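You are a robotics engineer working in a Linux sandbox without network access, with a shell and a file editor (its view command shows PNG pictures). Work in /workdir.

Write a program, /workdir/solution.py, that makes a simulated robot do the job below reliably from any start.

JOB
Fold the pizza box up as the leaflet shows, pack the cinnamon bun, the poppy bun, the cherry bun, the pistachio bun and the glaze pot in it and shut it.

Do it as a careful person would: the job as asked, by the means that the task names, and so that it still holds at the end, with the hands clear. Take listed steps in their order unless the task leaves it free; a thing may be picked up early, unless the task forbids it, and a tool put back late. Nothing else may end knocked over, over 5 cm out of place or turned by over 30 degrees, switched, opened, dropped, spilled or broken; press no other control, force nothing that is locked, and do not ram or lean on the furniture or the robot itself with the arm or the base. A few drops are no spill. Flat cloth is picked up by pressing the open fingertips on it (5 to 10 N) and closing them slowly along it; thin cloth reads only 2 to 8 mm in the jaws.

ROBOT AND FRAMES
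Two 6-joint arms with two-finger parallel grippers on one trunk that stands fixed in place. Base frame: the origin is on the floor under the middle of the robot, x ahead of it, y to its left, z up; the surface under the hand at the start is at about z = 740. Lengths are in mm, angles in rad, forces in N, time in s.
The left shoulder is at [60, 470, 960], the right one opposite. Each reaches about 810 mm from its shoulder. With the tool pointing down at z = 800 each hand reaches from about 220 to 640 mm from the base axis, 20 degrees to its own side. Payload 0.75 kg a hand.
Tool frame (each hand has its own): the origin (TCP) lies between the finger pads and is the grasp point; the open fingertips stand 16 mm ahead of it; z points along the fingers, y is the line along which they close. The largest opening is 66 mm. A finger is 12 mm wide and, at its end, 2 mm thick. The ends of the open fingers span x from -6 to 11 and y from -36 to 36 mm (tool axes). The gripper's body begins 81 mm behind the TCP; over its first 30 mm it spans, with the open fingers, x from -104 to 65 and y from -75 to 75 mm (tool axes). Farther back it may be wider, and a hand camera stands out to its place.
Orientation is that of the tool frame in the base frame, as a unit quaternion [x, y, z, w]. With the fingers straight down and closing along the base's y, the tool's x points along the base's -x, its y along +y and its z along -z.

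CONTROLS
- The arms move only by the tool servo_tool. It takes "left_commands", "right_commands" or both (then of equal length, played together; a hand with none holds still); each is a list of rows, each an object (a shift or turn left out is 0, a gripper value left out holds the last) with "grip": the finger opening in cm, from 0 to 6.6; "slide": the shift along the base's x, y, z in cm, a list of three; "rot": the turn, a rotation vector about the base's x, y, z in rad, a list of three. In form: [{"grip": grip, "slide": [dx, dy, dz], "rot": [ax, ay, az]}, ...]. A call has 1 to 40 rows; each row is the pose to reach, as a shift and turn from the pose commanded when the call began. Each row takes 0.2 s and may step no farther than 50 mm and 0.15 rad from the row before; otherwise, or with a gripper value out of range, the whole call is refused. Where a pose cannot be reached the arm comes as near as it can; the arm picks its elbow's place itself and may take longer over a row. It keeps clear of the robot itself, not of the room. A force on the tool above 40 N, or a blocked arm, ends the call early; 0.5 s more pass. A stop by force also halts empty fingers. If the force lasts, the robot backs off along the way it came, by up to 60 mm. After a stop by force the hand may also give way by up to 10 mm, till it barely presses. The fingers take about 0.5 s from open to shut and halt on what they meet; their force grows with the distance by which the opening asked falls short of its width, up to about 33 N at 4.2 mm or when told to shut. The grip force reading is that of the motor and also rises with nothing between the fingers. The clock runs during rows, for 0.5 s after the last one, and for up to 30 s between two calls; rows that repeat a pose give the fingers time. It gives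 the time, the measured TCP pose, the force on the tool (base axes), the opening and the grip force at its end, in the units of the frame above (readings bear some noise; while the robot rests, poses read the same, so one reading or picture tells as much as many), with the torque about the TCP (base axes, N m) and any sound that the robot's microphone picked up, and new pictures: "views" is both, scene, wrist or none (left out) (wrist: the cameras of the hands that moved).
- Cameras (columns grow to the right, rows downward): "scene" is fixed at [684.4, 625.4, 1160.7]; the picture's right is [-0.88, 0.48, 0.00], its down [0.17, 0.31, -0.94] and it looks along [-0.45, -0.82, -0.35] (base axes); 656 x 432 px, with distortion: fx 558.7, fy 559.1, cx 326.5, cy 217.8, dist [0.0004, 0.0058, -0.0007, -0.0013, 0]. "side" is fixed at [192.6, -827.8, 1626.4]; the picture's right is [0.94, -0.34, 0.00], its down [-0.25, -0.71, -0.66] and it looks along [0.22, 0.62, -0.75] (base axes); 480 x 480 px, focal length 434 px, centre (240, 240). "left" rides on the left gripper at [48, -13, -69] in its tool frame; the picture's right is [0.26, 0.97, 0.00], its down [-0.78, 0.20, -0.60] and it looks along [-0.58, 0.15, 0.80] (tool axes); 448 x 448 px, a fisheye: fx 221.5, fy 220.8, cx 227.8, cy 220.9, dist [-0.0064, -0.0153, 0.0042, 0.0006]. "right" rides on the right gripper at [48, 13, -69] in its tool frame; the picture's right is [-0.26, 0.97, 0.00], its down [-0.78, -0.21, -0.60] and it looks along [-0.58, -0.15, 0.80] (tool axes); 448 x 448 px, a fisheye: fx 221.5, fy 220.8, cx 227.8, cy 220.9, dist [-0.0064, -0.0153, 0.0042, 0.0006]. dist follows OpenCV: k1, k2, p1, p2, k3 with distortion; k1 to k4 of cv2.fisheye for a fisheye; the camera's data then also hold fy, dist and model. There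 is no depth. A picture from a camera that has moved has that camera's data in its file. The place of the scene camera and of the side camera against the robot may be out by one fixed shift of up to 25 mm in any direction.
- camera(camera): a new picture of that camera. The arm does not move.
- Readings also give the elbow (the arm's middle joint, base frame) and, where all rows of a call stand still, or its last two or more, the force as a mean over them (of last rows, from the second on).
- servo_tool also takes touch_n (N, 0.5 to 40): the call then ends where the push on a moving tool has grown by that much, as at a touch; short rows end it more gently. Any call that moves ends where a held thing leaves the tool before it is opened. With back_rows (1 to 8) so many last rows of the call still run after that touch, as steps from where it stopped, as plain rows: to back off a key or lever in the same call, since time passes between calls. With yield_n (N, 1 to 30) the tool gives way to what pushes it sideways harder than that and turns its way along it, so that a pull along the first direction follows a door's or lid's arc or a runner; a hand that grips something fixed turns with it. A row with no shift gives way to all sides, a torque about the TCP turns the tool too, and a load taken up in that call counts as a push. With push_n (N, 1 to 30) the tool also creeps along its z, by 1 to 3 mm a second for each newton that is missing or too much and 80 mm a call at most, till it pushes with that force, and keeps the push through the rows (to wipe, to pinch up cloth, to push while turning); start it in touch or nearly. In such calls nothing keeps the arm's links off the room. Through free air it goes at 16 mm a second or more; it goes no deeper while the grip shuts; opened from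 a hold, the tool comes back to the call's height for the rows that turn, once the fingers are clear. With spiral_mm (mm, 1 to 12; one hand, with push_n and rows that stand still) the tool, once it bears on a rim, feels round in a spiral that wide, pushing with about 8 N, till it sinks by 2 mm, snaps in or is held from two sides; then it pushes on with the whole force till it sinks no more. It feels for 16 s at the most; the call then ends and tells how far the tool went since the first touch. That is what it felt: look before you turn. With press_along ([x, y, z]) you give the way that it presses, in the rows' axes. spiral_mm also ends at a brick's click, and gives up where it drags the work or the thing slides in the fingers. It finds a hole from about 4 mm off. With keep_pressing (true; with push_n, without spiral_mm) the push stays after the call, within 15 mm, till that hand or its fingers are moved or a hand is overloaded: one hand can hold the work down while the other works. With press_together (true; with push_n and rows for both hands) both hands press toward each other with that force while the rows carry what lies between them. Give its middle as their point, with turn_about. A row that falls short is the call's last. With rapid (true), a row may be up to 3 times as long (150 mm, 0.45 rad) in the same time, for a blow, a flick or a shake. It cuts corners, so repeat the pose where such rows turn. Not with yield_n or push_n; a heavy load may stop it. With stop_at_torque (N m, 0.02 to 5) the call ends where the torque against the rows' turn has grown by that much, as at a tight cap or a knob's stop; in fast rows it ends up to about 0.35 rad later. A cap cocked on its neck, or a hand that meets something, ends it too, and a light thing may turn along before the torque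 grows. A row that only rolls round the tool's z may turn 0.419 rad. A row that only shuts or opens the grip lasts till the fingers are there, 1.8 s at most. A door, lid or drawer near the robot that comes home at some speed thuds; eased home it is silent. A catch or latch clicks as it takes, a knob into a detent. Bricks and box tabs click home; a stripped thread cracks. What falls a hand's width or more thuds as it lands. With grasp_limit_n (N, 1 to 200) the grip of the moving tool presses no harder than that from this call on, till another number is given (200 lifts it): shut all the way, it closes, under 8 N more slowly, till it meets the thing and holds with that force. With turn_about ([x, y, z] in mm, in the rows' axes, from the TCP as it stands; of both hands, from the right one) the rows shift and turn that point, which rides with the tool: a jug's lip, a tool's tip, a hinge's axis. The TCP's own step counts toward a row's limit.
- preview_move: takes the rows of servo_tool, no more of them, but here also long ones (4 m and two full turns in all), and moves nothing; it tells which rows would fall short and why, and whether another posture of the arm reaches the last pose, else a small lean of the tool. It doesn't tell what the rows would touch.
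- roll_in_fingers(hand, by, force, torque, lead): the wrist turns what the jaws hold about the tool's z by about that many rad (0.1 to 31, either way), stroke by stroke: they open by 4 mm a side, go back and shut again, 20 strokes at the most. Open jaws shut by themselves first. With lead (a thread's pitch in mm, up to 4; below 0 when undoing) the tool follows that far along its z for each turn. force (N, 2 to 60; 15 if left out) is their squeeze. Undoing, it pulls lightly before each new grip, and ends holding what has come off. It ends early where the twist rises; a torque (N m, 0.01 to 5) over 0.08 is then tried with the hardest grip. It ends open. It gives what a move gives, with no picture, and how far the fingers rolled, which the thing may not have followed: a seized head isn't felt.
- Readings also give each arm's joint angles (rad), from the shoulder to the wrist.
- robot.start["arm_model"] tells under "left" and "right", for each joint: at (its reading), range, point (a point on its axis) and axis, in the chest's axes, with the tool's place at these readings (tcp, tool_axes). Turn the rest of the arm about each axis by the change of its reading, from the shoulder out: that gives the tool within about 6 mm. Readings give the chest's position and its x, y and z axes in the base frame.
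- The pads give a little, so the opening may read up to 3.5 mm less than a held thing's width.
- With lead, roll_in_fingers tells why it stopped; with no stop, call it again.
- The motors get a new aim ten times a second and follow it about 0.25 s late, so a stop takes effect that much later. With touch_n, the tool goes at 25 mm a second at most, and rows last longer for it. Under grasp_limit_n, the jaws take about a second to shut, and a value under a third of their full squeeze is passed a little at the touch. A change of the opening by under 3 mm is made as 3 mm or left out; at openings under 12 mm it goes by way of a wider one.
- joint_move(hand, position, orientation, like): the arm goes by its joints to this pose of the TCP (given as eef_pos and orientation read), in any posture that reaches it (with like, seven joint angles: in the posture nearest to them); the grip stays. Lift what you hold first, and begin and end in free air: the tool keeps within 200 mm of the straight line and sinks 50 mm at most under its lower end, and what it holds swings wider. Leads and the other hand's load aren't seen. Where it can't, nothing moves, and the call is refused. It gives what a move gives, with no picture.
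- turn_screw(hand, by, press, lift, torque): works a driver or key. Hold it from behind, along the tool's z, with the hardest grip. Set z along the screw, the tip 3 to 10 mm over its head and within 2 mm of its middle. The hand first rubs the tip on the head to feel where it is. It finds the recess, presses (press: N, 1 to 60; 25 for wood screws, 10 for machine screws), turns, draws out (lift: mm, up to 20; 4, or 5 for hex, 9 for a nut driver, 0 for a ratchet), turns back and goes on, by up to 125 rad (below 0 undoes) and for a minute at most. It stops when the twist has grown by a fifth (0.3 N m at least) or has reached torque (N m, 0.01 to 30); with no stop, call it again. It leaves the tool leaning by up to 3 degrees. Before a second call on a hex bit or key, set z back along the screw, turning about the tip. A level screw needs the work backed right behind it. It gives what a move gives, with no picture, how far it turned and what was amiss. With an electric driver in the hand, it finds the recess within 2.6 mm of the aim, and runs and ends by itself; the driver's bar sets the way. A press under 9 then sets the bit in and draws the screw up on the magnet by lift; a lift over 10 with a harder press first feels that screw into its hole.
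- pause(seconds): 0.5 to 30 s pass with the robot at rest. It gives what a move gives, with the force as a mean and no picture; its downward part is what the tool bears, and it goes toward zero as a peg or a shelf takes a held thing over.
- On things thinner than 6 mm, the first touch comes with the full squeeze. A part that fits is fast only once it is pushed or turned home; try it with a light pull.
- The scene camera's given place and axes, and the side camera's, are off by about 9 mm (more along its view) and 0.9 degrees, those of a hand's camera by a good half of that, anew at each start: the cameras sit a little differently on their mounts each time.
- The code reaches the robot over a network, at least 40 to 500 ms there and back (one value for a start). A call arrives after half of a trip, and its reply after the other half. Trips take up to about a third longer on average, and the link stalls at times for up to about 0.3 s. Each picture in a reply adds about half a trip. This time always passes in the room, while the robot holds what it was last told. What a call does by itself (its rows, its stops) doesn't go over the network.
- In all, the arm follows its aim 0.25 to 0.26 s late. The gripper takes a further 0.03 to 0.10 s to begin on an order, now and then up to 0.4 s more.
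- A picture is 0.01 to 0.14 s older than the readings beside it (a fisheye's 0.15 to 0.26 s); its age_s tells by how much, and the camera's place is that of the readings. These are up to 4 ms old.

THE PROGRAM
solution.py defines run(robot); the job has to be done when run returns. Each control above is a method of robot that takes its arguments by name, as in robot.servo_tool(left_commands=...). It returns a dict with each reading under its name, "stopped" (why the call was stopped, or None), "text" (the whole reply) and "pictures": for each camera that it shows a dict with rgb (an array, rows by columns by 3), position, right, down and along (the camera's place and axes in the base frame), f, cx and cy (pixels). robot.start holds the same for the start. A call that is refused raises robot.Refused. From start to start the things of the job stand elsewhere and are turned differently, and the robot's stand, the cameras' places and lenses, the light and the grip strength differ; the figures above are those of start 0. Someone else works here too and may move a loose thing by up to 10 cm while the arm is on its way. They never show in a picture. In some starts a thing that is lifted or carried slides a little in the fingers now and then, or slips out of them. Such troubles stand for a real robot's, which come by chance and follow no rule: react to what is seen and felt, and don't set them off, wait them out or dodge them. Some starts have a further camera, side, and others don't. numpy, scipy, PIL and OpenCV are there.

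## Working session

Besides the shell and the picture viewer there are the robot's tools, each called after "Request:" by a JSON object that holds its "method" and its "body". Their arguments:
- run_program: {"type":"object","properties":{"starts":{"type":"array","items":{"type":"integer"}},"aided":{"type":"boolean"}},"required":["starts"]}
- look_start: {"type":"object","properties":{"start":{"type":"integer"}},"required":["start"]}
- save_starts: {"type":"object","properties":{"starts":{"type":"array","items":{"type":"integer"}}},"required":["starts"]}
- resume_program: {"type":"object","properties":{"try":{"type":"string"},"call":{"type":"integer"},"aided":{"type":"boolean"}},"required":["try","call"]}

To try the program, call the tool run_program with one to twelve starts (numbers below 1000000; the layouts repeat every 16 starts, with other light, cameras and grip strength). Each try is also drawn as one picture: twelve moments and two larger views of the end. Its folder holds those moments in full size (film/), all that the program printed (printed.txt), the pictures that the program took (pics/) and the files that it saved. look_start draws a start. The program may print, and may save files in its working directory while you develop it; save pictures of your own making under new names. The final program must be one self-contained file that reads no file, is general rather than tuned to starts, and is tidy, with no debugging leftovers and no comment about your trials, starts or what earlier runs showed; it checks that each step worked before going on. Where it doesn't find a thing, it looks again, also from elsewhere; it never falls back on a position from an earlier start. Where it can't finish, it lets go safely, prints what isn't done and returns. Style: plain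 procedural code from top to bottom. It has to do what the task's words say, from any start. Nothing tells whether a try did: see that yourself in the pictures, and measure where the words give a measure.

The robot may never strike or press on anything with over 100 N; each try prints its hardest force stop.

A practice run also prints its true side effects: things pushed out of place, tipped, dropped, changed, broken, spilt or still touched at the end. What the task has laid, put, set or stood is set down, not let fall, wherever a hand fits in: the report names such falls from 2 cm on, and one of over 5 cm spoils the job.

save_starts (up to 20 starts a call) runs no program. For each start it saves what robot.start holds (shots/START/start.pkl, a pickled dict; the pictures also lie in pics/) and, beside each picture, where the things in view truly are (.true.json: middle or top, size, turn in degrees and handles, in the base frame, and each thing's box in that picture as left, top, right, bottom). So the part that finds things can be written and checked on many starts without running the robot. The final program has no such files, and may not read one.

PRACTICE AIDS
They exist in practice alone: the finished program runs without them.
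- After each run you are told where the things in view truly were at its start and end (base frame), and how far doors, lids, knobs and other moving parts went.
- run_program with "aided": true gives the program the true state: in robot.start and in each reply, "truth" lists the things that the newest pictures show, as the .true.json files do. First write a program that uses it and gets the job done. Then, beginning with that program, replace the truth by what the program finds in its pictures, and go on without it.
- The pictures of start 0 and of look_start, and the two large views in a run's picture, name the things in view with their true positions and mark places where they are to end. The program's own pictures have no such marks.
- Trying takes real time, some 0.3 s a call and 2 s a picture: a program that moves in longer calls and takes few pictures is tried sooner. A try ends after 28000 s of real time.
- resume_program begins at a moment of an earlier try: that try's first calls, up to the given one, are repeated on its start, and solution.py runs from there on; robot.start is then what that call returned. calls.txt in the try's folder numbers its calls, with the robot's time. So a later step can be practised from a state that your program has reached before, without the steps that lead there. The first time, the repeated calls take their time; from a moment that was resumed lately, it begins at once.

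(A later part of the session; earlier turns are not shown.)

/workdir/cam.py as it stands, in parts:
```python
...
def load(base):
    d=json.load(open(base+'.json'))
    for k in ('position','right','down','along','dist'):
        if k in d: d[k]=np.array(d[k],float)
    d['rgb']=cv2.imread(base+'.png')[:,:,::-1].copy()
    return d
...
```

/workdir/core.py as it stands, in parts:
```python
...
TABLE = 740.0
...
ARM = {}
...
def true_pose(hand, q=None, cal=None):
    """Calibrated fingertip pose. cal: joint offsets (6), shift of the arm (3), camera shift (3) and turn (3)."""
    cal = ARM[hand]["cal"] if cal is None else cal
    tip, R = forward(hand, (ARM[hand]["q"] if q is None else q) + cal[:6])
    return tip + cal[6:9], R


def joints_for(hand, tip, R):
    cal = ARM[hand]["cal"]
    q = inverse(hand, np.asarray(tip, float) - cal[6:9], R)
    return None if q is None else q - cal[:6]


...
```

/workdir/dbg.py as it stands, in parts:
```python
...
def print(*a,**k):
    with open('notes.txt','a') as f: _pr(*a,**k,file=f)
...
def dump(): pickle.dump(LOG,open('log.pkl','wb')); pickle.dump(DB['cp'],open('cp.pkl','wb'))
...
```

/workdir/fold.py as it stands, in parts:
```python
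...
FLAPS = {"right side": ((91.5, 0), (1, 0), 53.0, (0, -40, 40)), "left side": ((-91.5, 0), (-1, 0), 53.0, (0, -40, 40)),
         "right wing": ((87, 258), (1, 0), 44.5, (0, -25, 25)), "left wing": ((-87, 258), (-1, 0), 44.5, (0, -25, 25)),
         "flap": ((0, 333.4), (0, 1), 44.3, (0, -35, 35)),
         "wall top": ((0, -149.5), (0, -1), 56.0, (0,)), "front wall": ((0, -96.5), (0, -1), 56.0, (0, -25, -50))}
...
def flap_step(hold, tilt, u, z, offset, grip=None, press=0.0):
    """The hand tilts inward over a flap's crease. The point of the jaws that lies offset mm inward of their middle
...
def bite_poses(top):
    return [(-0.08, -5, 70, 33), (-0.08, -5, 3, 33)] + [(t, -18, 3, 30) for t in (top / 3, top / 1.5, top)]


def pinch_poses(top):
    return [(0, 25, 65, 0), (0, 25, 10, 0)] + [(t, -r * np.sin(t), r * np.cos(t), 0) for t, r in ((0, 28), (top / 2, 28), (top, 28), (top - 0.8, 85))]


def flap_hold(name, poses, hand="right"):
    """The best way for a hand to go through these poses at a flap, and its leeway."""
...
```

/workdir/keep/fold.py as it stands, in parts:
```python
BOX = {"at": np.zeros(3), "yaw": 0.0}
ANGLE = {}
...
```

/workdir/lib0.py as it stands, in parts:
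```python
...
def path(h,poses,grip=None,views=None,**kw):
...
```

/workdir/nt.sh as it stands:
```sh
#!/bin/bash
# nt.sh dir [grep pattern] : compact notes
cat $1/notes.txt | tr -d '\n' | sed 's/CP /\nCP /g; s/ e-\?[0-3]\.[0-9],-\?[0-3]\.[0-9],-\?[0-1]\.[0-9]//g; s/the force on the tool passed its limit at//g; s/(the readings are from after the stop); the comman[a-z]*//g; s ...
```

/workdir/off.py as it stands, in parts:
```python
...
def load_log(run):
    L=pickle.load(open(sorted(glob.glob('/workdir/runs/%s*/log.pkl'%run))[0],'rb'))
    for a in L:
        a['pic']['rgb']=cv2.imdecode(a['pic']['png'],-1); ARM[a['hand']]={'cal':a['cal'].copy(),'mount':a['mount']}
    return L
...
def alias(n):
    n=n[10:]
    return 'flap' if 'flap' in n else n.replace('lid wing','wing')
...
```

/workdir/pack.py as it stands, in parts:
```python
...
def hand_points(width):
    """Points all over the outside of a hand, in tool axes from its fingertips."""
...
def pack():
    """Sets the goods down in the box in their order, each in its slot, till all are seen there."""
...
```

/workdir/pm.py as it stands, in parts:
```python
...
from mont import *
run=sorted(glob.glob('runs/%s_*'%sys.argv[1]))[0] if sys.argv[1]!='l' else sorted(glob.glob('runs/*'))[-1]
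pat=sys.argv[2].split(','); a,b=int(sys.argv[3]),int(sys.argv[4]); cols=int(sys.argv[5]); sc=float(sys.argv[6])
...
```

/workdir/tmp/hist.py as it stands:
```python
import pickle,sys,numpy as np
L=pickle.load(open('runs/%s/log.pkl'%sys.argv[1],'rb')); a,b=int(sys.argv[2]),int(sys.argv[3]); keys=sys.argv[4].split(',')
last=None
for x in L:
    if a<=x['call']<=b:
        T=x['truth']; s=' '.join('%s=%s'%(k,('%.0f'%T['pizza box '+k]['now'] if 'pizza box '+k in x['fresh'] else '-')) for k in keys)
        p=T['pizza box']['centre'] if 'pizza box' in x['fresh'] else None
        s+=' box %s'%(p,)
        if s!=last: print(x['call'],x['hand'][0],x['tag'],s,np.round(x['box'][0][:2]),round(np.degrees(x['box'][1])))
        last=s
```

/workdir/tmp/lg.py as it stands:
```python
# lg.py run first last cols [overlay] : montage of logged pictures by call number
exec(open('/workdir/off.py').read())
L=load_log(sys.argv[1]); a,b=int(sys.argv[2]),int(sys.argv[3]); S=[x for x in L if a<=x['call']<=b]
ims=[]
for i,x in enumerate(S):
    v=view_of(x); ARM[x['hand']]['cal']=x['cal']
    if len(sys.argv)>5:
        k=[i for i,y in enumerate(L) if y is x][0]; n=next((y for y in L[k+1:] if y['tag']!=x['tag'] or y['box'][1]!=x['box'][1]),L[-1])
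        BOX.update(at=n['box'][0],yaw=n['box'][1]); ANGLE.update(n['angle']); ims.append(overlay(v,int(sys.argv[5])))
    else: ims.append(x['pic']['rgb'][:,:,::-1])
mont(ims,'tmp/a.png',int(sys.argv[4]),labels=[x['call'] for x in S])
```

View /workdir/tmp/a.png

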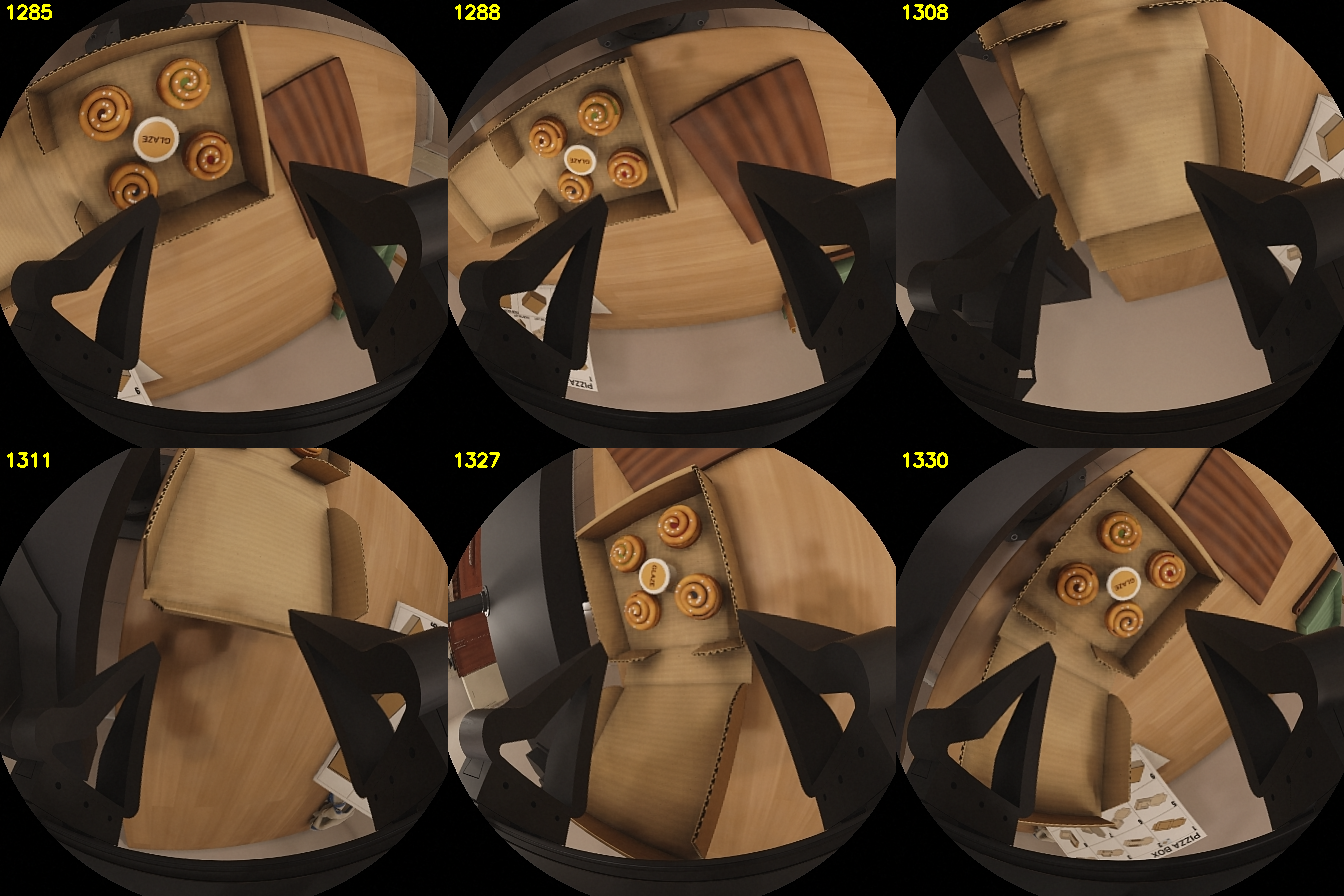

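```bash
cd /workdir && python3 tmp/hist.py 078_start98 520 601 "lid flap,lid,right lid wing" | cut -c1-140; sed -n '535,580p' runs/078_start98/calls.txt | tr '\n' ';'; python3 tmp/lg.py 078_start98 545 590 3
```

```text
526 r flap lid flap=84 lid=-0 right lid wing=0 box [378.0, -98.0, 741.0] [372. -97.] 181
546 r right wing lid flap=84 lid=-0 right lid wing=0 box [435.0, -100.0, 741.0] [432. -96.] 180
562 r right wing lid flap=84 lid=-0 right lid wing=16 box [449.0, -98.0, 741.0] [431. -98.] 180
579 r right wing lid flap=84 lid=21 right lid wing=38 box [713.0, -340.0, 846.0] [445. -96.] 180
582 r right wing lid flap=84 lid=14 right lid wing=38 box [267.0, -675.0, 830.0] [445. -96.] 180
586 r right wing lid flap=84 lid=4 right lid wing=38 box [538.0, -539.0, 1014.0] [445. -96.] 180
591 r right wing lid flap=84 lid=4 right lid wing=38 box [515.0, -314.0, 1083.0] [445. -96.] 180
594 r right wing lid flap=84 lid=0 right lid wing=38 box [200.0, -665.0, 919.0] [445. -96.] 180
597 r right wing lid flap=84 lid=4 right lid wing=36 box [485.0, 50.0, 909.0] [445. -96.] 180
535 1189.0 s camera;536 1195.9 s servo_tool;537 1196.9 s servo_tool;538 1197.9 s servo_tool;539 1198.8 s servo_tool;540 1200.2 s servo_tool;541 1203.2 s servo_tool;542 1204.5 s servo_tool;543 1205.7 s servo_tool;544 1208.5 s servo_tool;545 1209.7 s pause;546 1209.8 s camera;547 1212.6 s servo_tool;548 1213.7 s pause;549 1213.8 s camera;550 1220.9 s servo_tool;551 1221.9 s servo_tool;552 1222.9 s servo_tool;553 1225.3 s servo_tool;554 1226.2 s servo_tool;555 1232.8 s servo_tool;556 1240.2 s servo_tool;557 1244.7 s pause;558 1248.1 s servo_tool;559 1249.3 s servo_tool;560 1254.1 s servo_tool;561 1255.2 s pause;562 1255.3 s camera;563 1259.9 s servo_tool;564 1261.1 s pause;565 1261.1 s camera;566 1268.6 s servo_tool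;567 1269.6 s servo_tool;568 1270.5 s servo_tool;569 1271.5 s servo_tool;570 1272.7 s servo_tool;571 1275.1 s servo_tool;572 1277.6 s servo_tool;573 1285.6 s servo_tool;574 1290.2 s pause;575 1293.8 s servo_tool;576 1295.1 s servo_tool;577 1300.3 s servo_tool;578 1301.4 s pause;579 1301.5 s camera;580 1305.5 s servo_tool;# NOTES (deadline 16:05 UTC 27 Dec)
```

View /workdir/tmp/a.png

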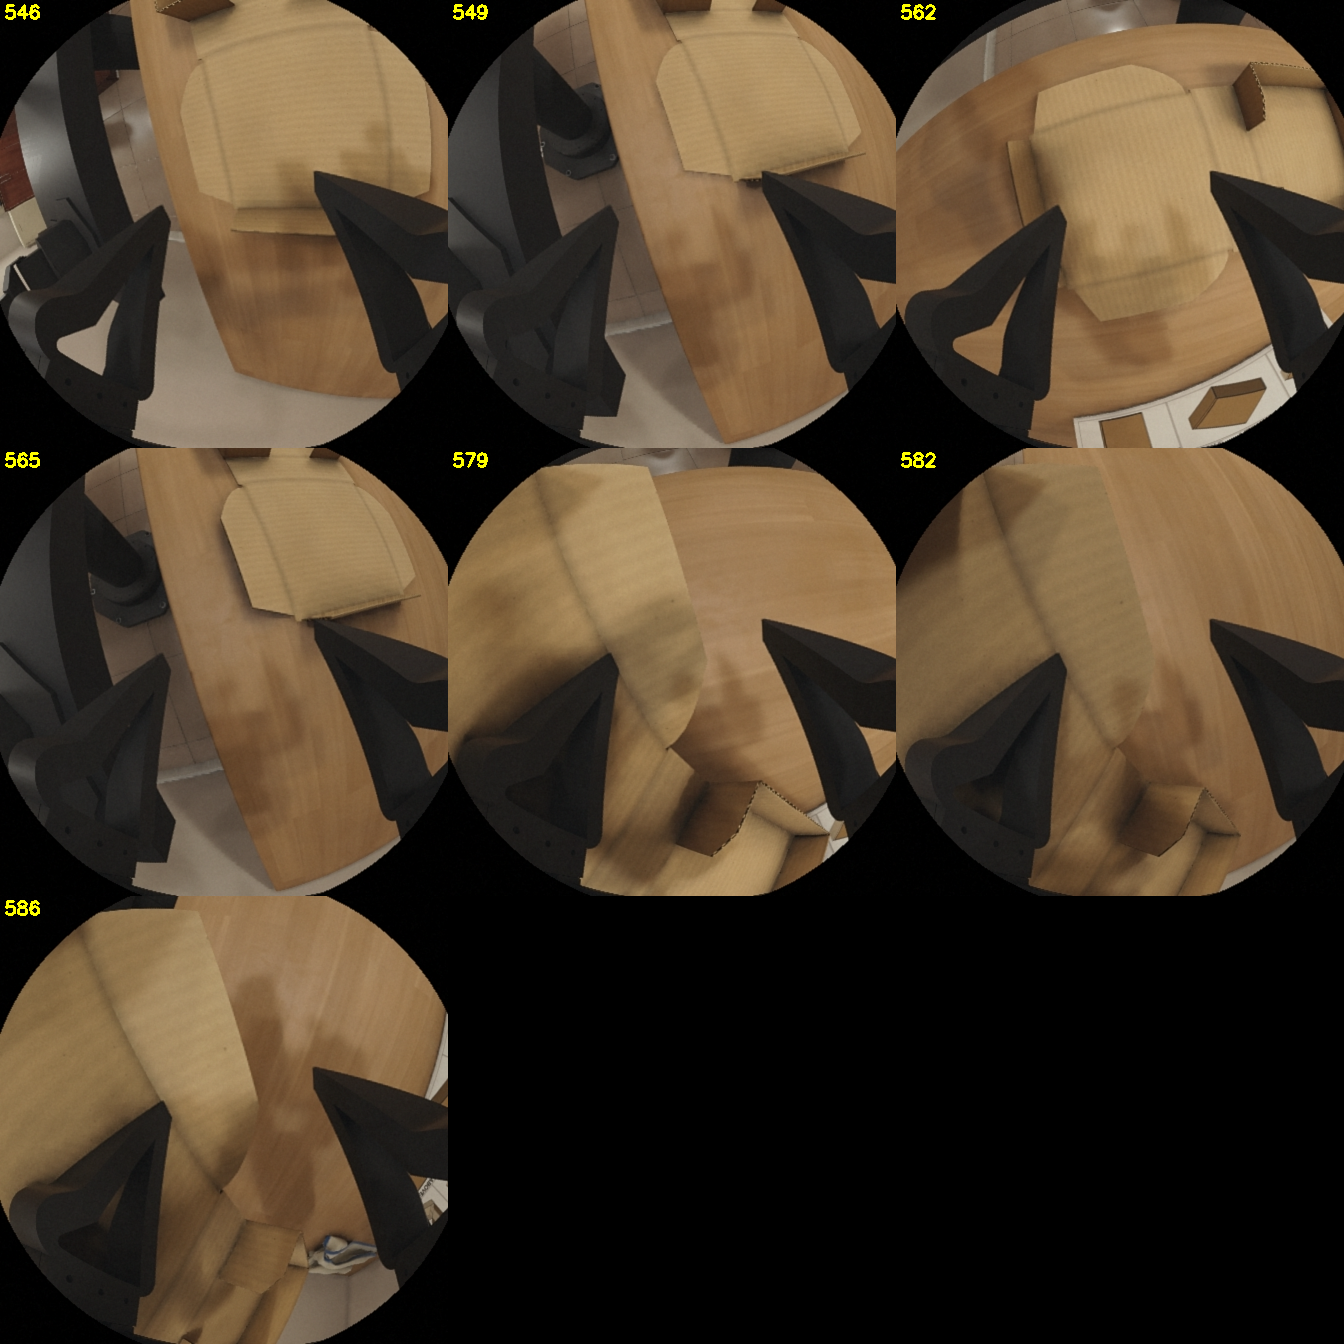

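```bash
cd /workdir && cat > tmp/stuck.py <<'E'
exec(open('/workdir/off.py').read())
L=load_log('078_start98')
for x in L:
    if x['call'] in (579,582,586,597):
        ARM['right']['cal']=x['cal']; tip,R=true_pose('right',x['q']); g=x['gauge']
        def loc(p):
            c=g[0]+g[1]*complex(*p[:2]); return (np.array([c.real,c.imag,p[2]])-tip)@R
        T=x['truth']
        if x['call']==579: print({k:v for k,v in T['pizza box right lid wing'].items()})
        print(x['call'],[(k,np.round(loc(T['pizza box '+k][f])),f[0]) for k in ('right lid wing','lid flap','left lid wing','lid') for f in ('pivot','centre')])
x=[x for x in L if x['call']==579][0]; y=[x for x in L if x['call']==586][0]
cv2.imwrite('tmp/a.png',np.hstack([cv2.resize(z['pic']['rgb'][130:300,90:260,::-1],None,fx=3,fy=3,interpolation=cv2.INTER_CUBIC) for z in (x,y)]))
E
python3 tmp/stuck.py
```

```text
{'name': 'pizza box right lid wing', 'centre': [459.0, -349.0, 863.0], 'handles': [[445.0, -334.0, 865.0]], 'moves': 'turns', 'axis': [0.85, 0.06, -0.52], 'pivot': [467.0, -368.0, 867.0], 'now': 37.6, 'shut_open': [90.0, 0.0], 'call': 579}
579 [('right lid wing', array([ 13., -35.,   1.]), 'p'), ('right lid wing', array([ 18., -17.,  10.]), 'c'), ('lid flap', array([103., -77., -76.]), 'p'), ('lid flap', array([107., -57., -86.]), 'c'), ('left lid wing', array([  10., -113., -154.]), 'p'), ('left lid wing', array([  13., -122., -173.]), 'c'), ('lid', array([-80., -70., -77.]), 'p'), ('lid', array([ 12., -74., -77.]), 'c')]
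582 [('right lid wing', array([ 14., -36.,   2.]), 'p'), ('right lid wing', array([ 18., -17.,  10.]), 'c'), ('lid flap', array([103., -77., -77.]), 'p'), ('lid flap', array([107., -58., -86.]), 'c'), ('left lid wing', array([  12., -114., -154.]), 'p'), ('left lid wing', array([  14., -123., -172.]), 'c'), ('lid', array([-79., -72., -76.]), 'p'), ('lid', array([ 12., -75., -76.]), 'c')]
586 [('right lid wing', array([ 13., -34.,   1.]), 'p'), ('right lid wing', array([ 18., -16.,  10.]), 'c'), ('lid flap', array([ 97., -76., -83.]), 'p'), ('lid flap', array([100., -56., -93.]), 'c'), ('left lid wing', array([  -0., -111., -155.]), 'p'), ('left lid wing', array([   2., -132., -156.]), 'c'), ('lid', array([-85., -69., -71.]), 'p'), ('lid', array([  6., -72., -77.]), 'c')]
597 [('right lid wing', array([ 12., -36.,   1.]), 'p'), ('right lid wing', array([ 16., -19.,  10.]), 'c'), ('lid flap', array([ 95., -77., -85.]), 'p'), ('lid flap', array([ 98., -58., -95.]), 'c'), ('left lid wing', array([  -4., -110., -156.]), 'p'), ('left lid wing', array([  -2., -128., -168.]), 'c'), ('lid', array([-88., -70., -71.]), 'p'), ('lid', array([  4., -74., -78.]), 'c')]
```

View /workdir/tmp/a.png

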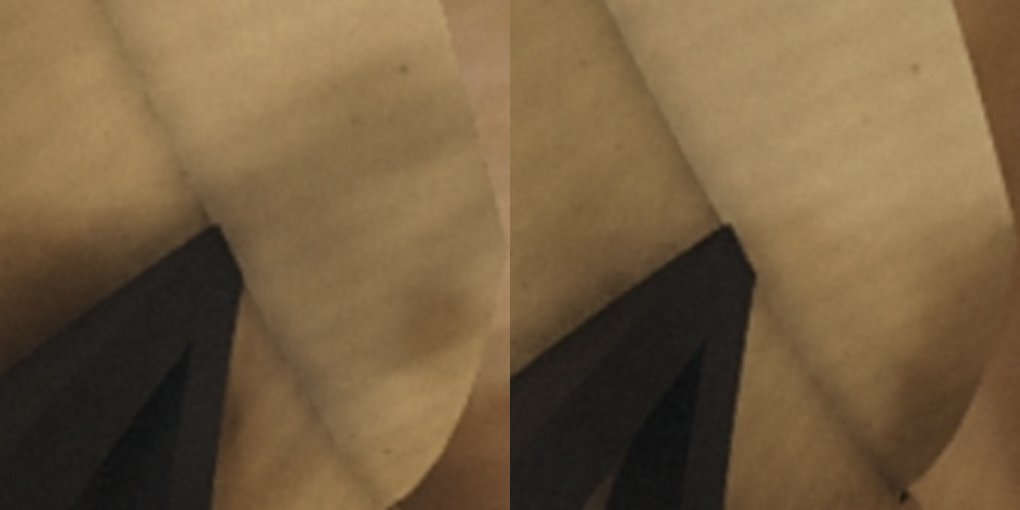

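```bash
cd /workdir && cat > tmp/bites.py <<'E'
exec(open('/workdir/off.py').read())
def note(*a): pass
exec(open('/workdir/fold.py').read())
import re,os
rows=[]
for d in sorted(sum([glob.glob('runs/%s_*'%r) for r in sys.argv[1:]],[])):
    if not os.path.exists(d+'/log.pkl'): continue
    L=pickle.load(open(d+'/log.pkl','rb')); txt=open(d+'/notes.txt').read()
    for h in ('left','right'): ARM[h]={'cal':np.zeros(15)}
    # segments between tracks
    segs=re.split(r'\n\|',txt); T=[i for i,x in enumerate(L) if 'ranges' in x]
    for k,i in enumerate(T):
        x=L[i-L[i]['nviews']+1]; seg=segs[k] if k<len(segs) else ''
        m=re.search(r'((?:g-?\d\.\d )*)c(-?\d+) t(-?\d+)=(-?\d+)',seg); p=re.search(r'r(\d+\.\d)=(\S+) (?:.*?o=(\S+))?',seg)
        if not (m or p) or x['tag'] not in FLAPS: continue
        name=x['tag']; BOX.update(at=x['box'][0],yaw=x['box'][1]); ARM['right']['cal']=x['cal']; a=np.degrees(x['angle'][name]); ANGLE.update(x['angle'])
        A={alias(n):t['now'] for n,t in L[i]['truth'].items() if 'now' in t}
        if m:
            hold=flap_hold(name,bite_poses(np.radians(33 if a<6 else 48)))[0]; q=joints_for('right',*flap_step(hold,-0.08,-5,3,33)[:2])
            rows.append((d[5:].replace('start',''),name,'flat' if a<6 else 'bite',a,hold[1:],m.group(1).replace('g','').strip(),int(m.group(2)),int(m.group(3)),A.get(name),A.get('flap'),q,A.get('inner wall')))
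        else:
            hold=flap_hold(name,pinch_poses(np.radians({'wall top':15,'left wing':56,'right wing':56}.get(name,52))))[0]
            rows.append((d[5:].replace('start',''),name,'pinch',a,hold[1:],p.group(1),0,0,A.get(name),A.get('flap'),None,A.get('inner wall')))
pickle.dump(rows,open('tmp/bites.pkl','wb'))
import itertools
for kind in ('flat',):
  for name in FLAPS:
    for run,g in itertools.groupby([r for r in rows if r[1]==name and r[2]==kind],lambda r:r[0]):
        g=list(g); print(name[:8],run,g[0][4],'q4-6',np.round(g[0][10][3:],1),' | '.join('%s c%d>%.0f'%(r[5].split()[-1] if r[5] else '',r[6],r[8]) for r in g))
print('second',[(r[0][4:],r[1][0]+r[1].split()[-1][0],r[6]) for r in rows if r[2]=='bite' and r[6]<-3], len([r for r in rows if r[2]=='bite']))
E
python3 tmp/bites.py 075 077 078
```

```text
right si 075_101 (1, 0, 0) q4-6 [-0.   0.4 -1.5] 1.4 c-9>18
right si 075_96 (1, 0, 0) q4-6 [-0.2  0.4 -0.9] 0.6 c-3>16
right si 075_97 (1, 0, -40) q4-6 [-0.1  0.7 -0.4] 0.8 c-3>16
right si 077_102 (1, 0, 0) q4-6 [-0.1  0.7 -0.3] 0.4 c-1>1 | 0.5 c-1>1 | 0.6 c-2>4 | 0.2 c-1>5 | 0.9 c-3>8
right si 077_104 (1, 0, -40) q4-6 [-0.1  0.7  0.1] 0.5 c-7>14
right si 077_106 (1, 0, 0) q4-6 [-0.2  0.5 -0.1] 0.6 c-5>15
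right si 077_110 (1, 0, 0) q4-6 [-0.1  0.4 -0.7] 0.6 c-4>6
right si 078_100 (1, 0, 0) q4-6 [-0.1  0.5 -0.9] 0.3 c-8>15
right si 078_103 (1, 0, 0) q4-6 [-0.2  0.5 -0.8] 1.1 c-10>18
right si 078_112 (-1, 0, 0) q4-6 [-0.2  0.4  2.4] 0.5 c-1>0 | 0.5 c-1>7
right si 078_117 (1, 0, 0) q4-6 [-0.1  0.5 -1.1] 1.8 c-5>14
right si 078_98 (1, 0, 0) q4-6 [-0.1  0.6 -0.3] 1.2 c-5>12
right si 078_99 (1, 0, 40) q4-6 [-0.1  0.3 -0.9] 0.7 c-5>16
left sid 075_101 (1, 0.17, 0) q4-6 [0.1 1.4 1.4] 0.6 c-1>16
left sid 075_96 (-1, 0.17, 0) q4-6 [-0.2  1.3 -1.2] 0.6 c-1>0 | 1.1 c-1>1 | 0.2 c-2>0 | 0.4 c-9>1 | 0.5 c-8>17
left sid 075_97 (-1, 0, 0) q4-6 [ 0.   1.3 -1. ] 1.5 c-1>15
left sid 077_102 (-1, 0, 40) q4-6 [ 0.   1.3 -1.1] 0.2 c0>7
left sid 077_104 (-1, 0, 40) q4-6 [ 0.1  1.1 -1.1] 0.6 c0>10
left sid 077_106 (-1, 0.17, 0) q4-6 [-0.2  1.2 -1.2] 1.0 c-1>12
left sid 077_110 (-1, 0, 40) q4-6 [ 0.1  1.2 -1.1] 0.6 c0>14
left sid 078_100 (-1, 0, 0) q4-6 [ 0.   1.2 -1.2] 0.2 c-1>16
left sid 078_103 (1, 0, 0) q4-6 [-0.   1.3  1.9] 1.5 c-7>12
left sid 078_112 (-1, 0, 0) q4-6 [-0.   1.3 -1.2] 0.9 c-7>7
left sid 078_117 (1, 0, 40) q4-6 [0.  1.3 1.9] 0.2 c-1>12
left sid 078_98 (-1, 0, -40) q4-6 [ 0.   1.2 -1. ] 0.3 c0>12
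left sid 078_99 (-1, 0.17, -40) q4-6 [-0.2  1.3 -1.2] 0.2 c-1>15
right wi 075_101 (1, 0, 0) q4-6 [-0.1  0.5 -1.1] 1.4 c-6>17
right wi 075_97 (1, 0, 0) q4-6 [-0.1  0.4 -1. ] 0.5 c-1>18
right wi 077_102 (-1, 0, 0) q4-6 [0.1 0.5 1. ] 0.8 c0>17
right wi 077_104 (1, 0.17, 0) q4-6 [-0.4  0.4 -0.7] 0.6 c0>20
right wi 077_106 (1, 0.17, 0) q4-6 [-0.5  0.4 -0.8] 0.7 c-6>17
right wi 077_110 (1, 0, -25) q4-6 [-0.1  0.4 -0.7] 0.4 c0>18
right wi 078_103 (1, 0.17, 0) q4-6 [-0.5  0.4 -0.8] 0.4 c-8>12
right wi 078_112 (-1, 0, 0) q4-6 [0.1 0.4 0.9] 0.2 c0>16
right wi 078_117 (1, 0, 0) q4-6 [-0.1  0.5 -1. ] 0.9 c-4>18
right wi 078_98 (1, 0.17, 0) q4-6 [-0.4  0.5 -0.6] 1.0 c-8>16
right wi 078_99 (1, 0.17, 0) q4-6 [-0.4  0.5 -0.6] 0.6 c-4>22
left win 075_101 (1, -0.17, -25) q4-6 [-0.2  1.4  1.8] 0.6 c-1>17
left win 075_97 (-1, 0.17, 0) q4-6 [-0.2  1.2 -1.3] 0.2 c-1>17
left win 077_102 (-1, 0, 25) q4-6 [-0.   1.4 -1.8] 1.7 c-1>5
left win 077_104 (-1, 0.17, 25) q4-6 [-0.1  1.2 -1.2] 0.9 c-6>15
left win 077_106 (-1, 0.35, 0) q4-6 [-0.4  1.3 -1.2] 0.4 c0>0 | 1.1 c-3>0 | 1.0 c-2>0 | 0.3 c-10>4 | 0.8 c-8>20
left win 077_110 (-1, 0.35, 0) q4-6 [-0.4  1.1 -1.2] 0.8 c-1>0 | 0.3 c-1>0 | 0.5 c-3>0 | 0.3 c-9>0 | 2.1 c-10>1 | 0.3 c-10>10
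left win 078_103 (-1, 0.17, 25) q4-6 [-0.2  1.3 -1.4] 0.8 c0>17
left win 078_112 (1, 0.17, 0) q4-6 [0.1 1.1 1.2] 0.9 c0>0 | 1.2 c-1>0 | 0.8 c-2>0 | 1.0 c-2>0 | 1.0 c-2>0 | 0.5 c-2>0 | 1.2 c-9>0 | 0.6 c-10>3 | 1.1 c-7>20
left win 078_117 (1, -0.17, -25) q4-6 [-0.2  1.4  1.9] 0.3 c0>17
left win 078_99 (-1, 0.17, 0) q4-6 [-0.2  1.2 -1.2] 0.7 c-3>10
flap 075_101 (-1, 0, 0) q4-6 [ 0.1  0.6 -0.1] 0.3 c-5>16
flap 075_96 (-1, 0, 0) q4-6 [ 0.2  0.4 -0.4] 0.8 c-1>16
flap 075_97 (-1, 0, 0) q4-6 [ 0.1  0.5 -0.3] 1.3 c0>17
flap 077_102 (-1, 0, 0) q4-6 [ 0.1  0.7 -0.2] 1.1 c-1>14
flap 077_104 (-1, 0, 0) q4-6 [ 0.2  0.4 -0.4] 0.3 c-2>15
flap 077_106 (-1, 0, 0) q4-6 [ 0.1  0.5 -0.4] 0.8 c0>18
flap 077_110 (-1, 0, 0) q4-6 [ 0.2  0.5 -0.5] 0.4 c1>18
flap 078_103 (-1, 0, 0) q4-6 [ 0.2  0.4 -0.3] 0.2 c-2>15
flap 078_112 (-1, 0, 0) q4-6 [ 0.1  0.6 -0.4] 0.4 c-1>2 | 0.9 c-2>3 | 0.2 c-12>19
flap 078_117 (-1, 0, 0) q4-6 [ 0.1  0.6 -0.1] 0.8 c-5>4 | 0.3 c-3>19
flap 078_98 (-1, 0, 0) q4-6 [ 0.2  0.5 -0.2] 1.0 c-2>11
flap 078_99 (-1, 0, 0) q4-6 [ 0.1  0.4 -0.3] 0.2 c0>16
wall top 075_101 (1, 0, 0) q4-6 [-0.1  0.8  0.4] 1.0 c-1>4 | 0.3 c-1>9
wall top 075_96 (1, 0, 0) q4-6 [-0.1  1.1  0.9] 0.8 c0>1 | 1.2 c-1>11
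wall top 075_97 (1, 0, 0) q4-6 [-0.1  1.2  1. ] 0.4 c-1>10
wall top 077_102 (1, 0, 0) q4-6 [-0.1  1.   0.8] 0.5 c0>11
wall top 077_104 (1, 0, 0) q4-6 [-0.   1.   0.9] 1.5 c0>10
wall top 077_106 (1, 0, 0) q4-6 [-0.1  1.   0.8] 1.3 c0>11
wall top 077_110 (1, 0, 0) q4-6 [-0.   1.   0.8] 0.6 c0>10
wall top 078_100 (1, 0, 0) q4-6 [-0.1  1.2  0.9] 0.9 c-1>5 | 1.1 c-4>13
wall top 078_103 (1, 0, 0) q4-6 [-0.1  1.2  0.8] 0.8 c-1>10
wall top 078_112 (1, 0, 0) q4-6 [-0.1  1.1  0.9] 1.0 c-2>10
wall top 078_117 (1, 0, 0) q4-6 [-0.1  1.   0.7] 1.7 c-1>10
wall top 078_98 (1, 0, 0) q4-6 [-0.1  1.1  1. ] 1.0 c0>11
wall top 078_99 (1, 0, 0) q4-6 [-0.1  1.1  0.8] 0.7 c0>6
second [('101', 'rs', -9), ('101', 'wt', -5), ('101', 'ff', -4), ('101', 'rw', -8), ('96', 'rs', -5), ('97', 'rs', -7), ('97', 'rw', -6), ('104', 'rs', -9), ('104', 'lw', -5), ('106', 'rs', -7), ('106', 'rw', -8), ('110', 'rw', -7), ('110', 'lw', -4), ('100', 'rs', -6), ('103', 'rs', -10), ('103', 'wt', -6), ('103', 'rw', -7), ('112', 'ff', -4), ('117', 'rs', -4), ('117', 'rw', -8), ('98', 'rw', -9), ('99', 'rw', -9)] 85
```

```bash
cd /workdir && cat > tmp/b2.py <<'E'
exec(open('/workdir/off.py').read())
def note(*a): pass
exec(open('/workdir/fold.py').read()); exec(open('/workdir/pack.py').read())
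rows=pickle.load(open('tmp/bites.pkl','rb'))
BOX.update(at=np.array([0,0,TABLE]),yaw=0)
def gap(hold,poses,w):
    g=[]
    for p in poses:
        tip,R=flap_step(hold,*p)[:2]; x,y,z=(tip+hand_points(w)@R.T-BOX['at']).T
        g.append(np.max([np.abs(x)-80,np.abs(y-335)-4,z-47],axis=0).min())
    return min(g)
for r in rows:
    if r[2]=='pinch' and 'wing' in r[1]: print(r[0],r[1][:1],r[4],'%.0f>%.0f flap %.0f'%(r[3],r[8],r[9]),'gap %.0f'%gap((r[1],)+r[4],pinch_poses(np.radians(56))[:-1],2))
print([(r[0],round(r[3]),r[8],r[11]) for r in rows if r[2]=='pinch' and r[1]=='wall top'])
E
python3 tmp/b2.py; for d in runs/07[578]_*; do echo $d $(./nt.sh $d "CP roll_front" | sed 's/.*y1[0-9]* |wt [-0-9]*([-0-9]*)//; s/\[room[^]]*\]//g; s/g-\?[0-9.]* //g' | cut -c1-150) ; done
```

```text
075_101 r (-1, 0.5, 0) 87>85 flap 79 gap 0
075_101 l (-1, 0.17, 25) 87>86 flap 79 gap 48
075_97 r (-1, 0, 0) 87>87 flap 84 gap 9
075_97 l (-1, 0.35, 0) 87>85 flap 84 gap 40
075_97 l (-1, 0.35, 0) 87>86 flap 84 gap 40
077_102 r (1, 0.5, 0) 86>84 flap 84 gap 56
077_102 r (1, 0.5, 0) 86>85 flap 84 gap 56
077_102 l (1, 0.17, 0) 86>87 flap 84 gap 3
077_104 r (-1, 0, 0) 86>86 flap 84 gap 9
077_104 l (-1, 0.35, 0) 86>85 flap 84 gap 40
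077_106 r (-1, 0, 0) 86>87 flap 84 gap 9
077_106 l (-1, 0.35, 0) 86>85 flap 84 gap 40
077_110 r (-1, 0, 0) 86>86 flap 84 gap 9
077_110 l (-1, 0.5, 0) 86>84 flap 84 gap 56
077_110 l (-1, 0.5, 0) 85>84 flap 84 gap 56
077_110 l (-1, 0.5, 0) 85>84 flap 84 gap 56
077_110 l (-1, 0.5, 0) 85>84 flap 84 gap 56
077_110 l (-1, 0.5, 0) 85>84 flap 84 gap 56
078_103 r (-1, 0, 0) 86>86 flap 84 gap 9
078_103 l (-1, 0.35, 0) 85>85 flap 84 gap 40
078_112 r (1, 0, 0) 86>86 flap 83 gap 12
078_112 l (1, 0.35, -25) 85>86 flap 67 gap -4
078_117 r (-1, 0.5, 0) 84>84 flap 82 gap 0
078_117 l (-1, 0.17, 25) 86>86 flap 82 gap 48
078_99 r (-1, 0, 0) 86>86 flap 84 gap 9
078_99 l (-1, 0.35, 0) 85>85 flap 84 gap 40
[('075_101', 60, 54.6, 1.3), ('075_97', 60, 55.8, 1.3), ('077_106', 60, 55.7, 1.3), ('077_110', 60, 55.5, 1.7), ('078_100', 60, 44.8, 11.6), ('078_103', 60, 51.9, 4.7), ('078_117', 60, 54.8, 1.3), ('078_99', 60, 54.4, 1.2)]
runs/075_start101 c-1 t-15=3/-1 |wt 3(2) c-1 t-8=26/12 |wt 9(8) c-1 t-2=49/14 |wt 23(24) c-5 t-0=74/12 |wt 39(40) r1.9=79/11 o=95/10 |wt 55(56)
runs/075_start96 c-0 t-12=1/-1 |wt 0(0) c-1 t-1=27/15 |wt 11(10) c-1 t-4=52/11 |wt 26(26) c-1 t-17=100/10 |wt 57(57)
runs/075_start97 | c-1 t0=27/14 |wt 10(9) c-1 t-4=47/14 |wt 22(24) c-0 t-16=97/10 ~ |wt 46(47) r1.7=84/6 o=96/8 |wt 57(57)
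runs/077_start102 c-0 t-1=27/14 |wt 9(10) c-1 t-4=50/11 |wt 25(25) c-0 t-17=100/10 |wt 57(57)
runs/077_start104 c-0 t-1=26/14 |wt 10(9) c-1 t-4=49/11 |wt 24(24) c-1 ~ t-15=98/9 |wt 56(56)
runs/077_start106 c-0 t-0=27/15 |wt 10(9) c-1 t-4=48/12 |wt 22(23) c-2 t-16=95/10 ~ |wt 52(52) r1.8=84/6 o=96/8 |wt 57(57)
runs/077_start110 c-0 t0=27/15 |wt 9(9) c-1 t-4=46/14 |wt 20(21) c-2 t-16=96/9 ~ |wt 51(52) r1.8=83/6 o=96/8 |wt 57(57)
runs/078_start100 c-1 t-14=5/-1 |wt 4(4) c-4 t-0=31/15 |wt 13(12) c-1 t1=59/13 |wt 30(30) r2.0=64/27 o=79/26 |wt 54(55)
runs/078_start103 c-1 t0=27/15 |wt 8(9) c-1 t-5=47/14 |wt 21(23) c-6 t-3=63/13 |wt 33(34) r1.8=75/15 o=90/14 |wt 55(56)
runs/078_start112 c-2 t-1=26/14 |wt 10(9) c-1 t-3=49/10 |wt 23(24) c-0 t-16=98/10 |wt 55(56)
runs/078_start117 c-1 t-1=27/14 |wt 10(9) c-1 t-4=46/15 |wt 21(22) c-2 t-1=73/12 |wt 41(41) r1.9=80/10 o=95/10 |wt 55(56)
runs/078_start98 | c-0 t0=27/14 |wt 10(10) c-1 t-4=50/11 |wt 25(25) c-2 t-16=98/10 ~ |wt 54(54)
runs/078_start99 c-0 t-12=6/-1 |wt 6(5) c-1 t-4=43/11 |wt 19(20) c-3 t0=70/12 |wt 38(38) r1.9=79/12 o=95/10 |wt 56(55)
```

```bash
cd /workdir && for s in 99 117 103; do echo == $s; ./nt.sh runs/078_start$s "CP (roll |pack|close_box)" | cut -c1-1500; ./nt.sh runs/078_start$s "CP (raise|turn|roll_f)" | grep -o ".\{60\}SHORT.\{60\}"; done
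```

```text
== 99
CP roll call 321 t=743 box 395,-229 y197 [room -59,-1.00>42 to 324,-138 y180] | CAL | w1.9-0/54/1 66/38/-4 35/54/1 F-3:48/54/1 F4:68/54/1 F5:90/53/1 F-6:88/52/1 F5:88/57/2 F5:92/57/3 F8:91/57/15 F11:91/55/36 F13:91/47/62 F5:89/94/53 F-1:89/96/64 w20.4 g18:89/91/71 w18.5 g22:89/86/79 w14.6 g18:90/73/97 w9.6 g12:90/69/109 S w10.2 z6.8 F12 90/70/109 [] w16.5 g0:90/69/109 w13.5 g0:90/69/109 w10.8 g1:90/69/109 w8.8 g8:90/70/110 S w9.0 z6.2 F18 90/79/101 [] w15.7 g0:90/80/100 w12.7 g1:90/80/100 w9.9 g1:90/80/100 S w8.8 z7.7 F20 90/80/100 ['click, click'] |fw 92(90) 
CP pack call 646 t=1459 box 300,-54 y180 {0.90 }gla:0,-3,-0  [cin l 0.106 l0.42] . w46.1 g0.6 .  [pop l 0.106 l-0.42] . w46.1 g0.1 .  [che l 0.113 l0.15] . w46.1 g0.4 .  [pis l 0.116 l0.15] . w46.1 g0.4 .  [gla l 0.114 l-0.15] . w39.4 g7.3 . | f98/2 <0.70>cin:-0,-1,0 <0.72>pop:-2,-0,0 <0.68>che:0,-0,-0 <0.76>pis:-0,0,-0 <0.97>gla:-1,0,0 
CP close_box call 820 t=1721 box 300,-52 y180 | f89/2 lift:0/9/84/86/84 |bw 21(0) l 1(-2) f105/2 118:0/28/84/86/84 L2 L2 L2:0/44/84/86/85 L1 L1 L2:0/62/87/87/87 L2 L2 L3:0/80/104/88/88 out:0/82/96/88/88 press:0/92/89/88/88 off:0/92/89/88/88 |l 85(92) 
 -50,-0.56>42 to 414,-84 y180] | g0.6 c-4 t-2=43 |rw 24(22) SHORT ['stopped in row 9 (right hand):  40 N '] |rw 24(22) c-9 t-
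== 117
CP roll call 383 t=882 box 423,-337 y187 [room -164,-1.00>42 to 414,-96 y180] | CAL | w1.9-0/56/0 66/38/-4 35/54/0 F-1:47/54/0 F5:67/54/0 F5:89/51/0 F-6:90/50/0 F4:90/55/1 F6:92/58/5 F8:91/61/13 F13:91/61/30 F20:91/60/37 F6:88/89/60 F2:89/96/63 w21.0 g27:89/94/67 w20.2 g32:89/91/71 w19.3 g28:89/88/75 w19.1 g27:89/88/76 w18.9 g27:89/87/78 w18.7 g26:89/86/79 S w18.5 z18.5 F20 89/84/82 [] ~ w16.0 g1:90/70/109 w13.2 g2:90/70/109 w9.9 g2:90/69/109 S w9.2 z19.1 F16 90/80/100 ['click, click'] |fw 92(90) 
CP pack call 706 t=1639 box 382,26 y180  [cin l 0.112 l0.15] . w46.2 g0.6 .  [pop l 0.113 l-0.30] . w46.2 g0.3 .  [che l 0.113 l0.15] . w46.2 g0.4 .  [pis l 0.117 l0.15] . w46.2 g0.5 .  [gla l 0.111 l-0.15] . w39.7 g8.3 . | f91/2 <0.75>cin:1,-1,0 <0.72>pop:-1,-0,0 <0.74>che:0,-1,0 <0.76>pis:2,-1,0 <0.97>gla:0,-1,-0 
CP close_box call 847 t=1871 box 382,24 y180 | lift:0/9/82/85/86 |bw 21(0) l 0(-2) f96/2 118:0/27/82/84/86 L2 L2 L2:0/44/82/85/86 L1 L2 L4:0/60/84/87/87 L3 L2 L3:0/79/104/88/88 out:0/82/96/88/88 press:0/92/89/88/88 off:0/92/89/88/88 |l 87(92) 
P turn_ears_in call 214 t=500 box 433,-299 y182 |rfe -1(-1) SHORT ['stopped in row 2 (right hand):  40 N '] |rfe 78(77) rs 77
== 103
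CP roll call 347 t=806 box 424,-287 y184 [room -117,-1.00>24 to 366,-156 y168] | CAL | w1.8-0/53/3 68/34/-1 36/49/4 F-1:47/49/4 F5:66/49/4 F6:89/49/4 F-5:88/49/4 F5:90/55/5 F4:91/57/7 F9:91/58/18 F11:91/56/36 F6:89/80/51 F6:90/96/54 F-0:90/97/62 w21.9 g28:89/95/65 w19.8 g28:89/87/77 w18.9 g26:89/84/81 w18.4 g25:89/83/82 w18.2 g23:89/82/84 w13.3 g23:90/70/102 S w13.1 z14.6 F18 90/71/103 [] w15.6 g0:89/71/104 w13.8 g4:90/71/104 ~ w10.6 g2:90/69/109 w8.5 g12:90/71/109 S w8.7 z15.1 F16 90/76/104 [] w15.6 g0:90/77/102 w12.7 g0:90/77/102 w9.9 g1:90/77/102 S w9.0 z23.3 F20 90/81/99 ['click, click'] |fw 91(90) 
CP pack call 715 t=1597 box 330,-79 y179  [cin r 0.106 l0.30] . w46.0 g0.7 .  [pop l 0.093 l-0.15] . w46.0 g0.6 .  [pop r 0.113 l0.15] . w44.4 g0.8 .  [che l 0.061 l0.42] . w46.0 g0.3 .  [pis l 0.094 l0.00] . w46.0 g0.2 .  [gla l 0.084 l-0.30] . w41.6 g7.7 . | f96/2 <0.72>cin:-0,-1,0 <0.70>pop:-2,-0,0 <0.63>che:-1,0,0 <0.75>pis:-0,-0,0 <0.95>gla:-1,-1,-0 
CP close_box call 906 t=1902 box 330,-77 y180 | lift:0/8/84/86/84 |bw 20(0) l 3(-2) f95/2 118:0/29/84/86/85 L3 L2 L2:0/45/84/86/85 L2 L1 L2:0/63/89/87/87 L2 L2 L3:0/80/107/88/88 out:0/82/95/88/88 press:0/92/89/88/88 off:0/92/89/88/88 |l 90(92) 
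3 |f 86(84) |rw 2(0) [room -68,-0.36>41 to 438,-150 y180] | SHORT ['stopped in row 9 (right hand):  40 N '] |rw 2(0) SHORT ['
```

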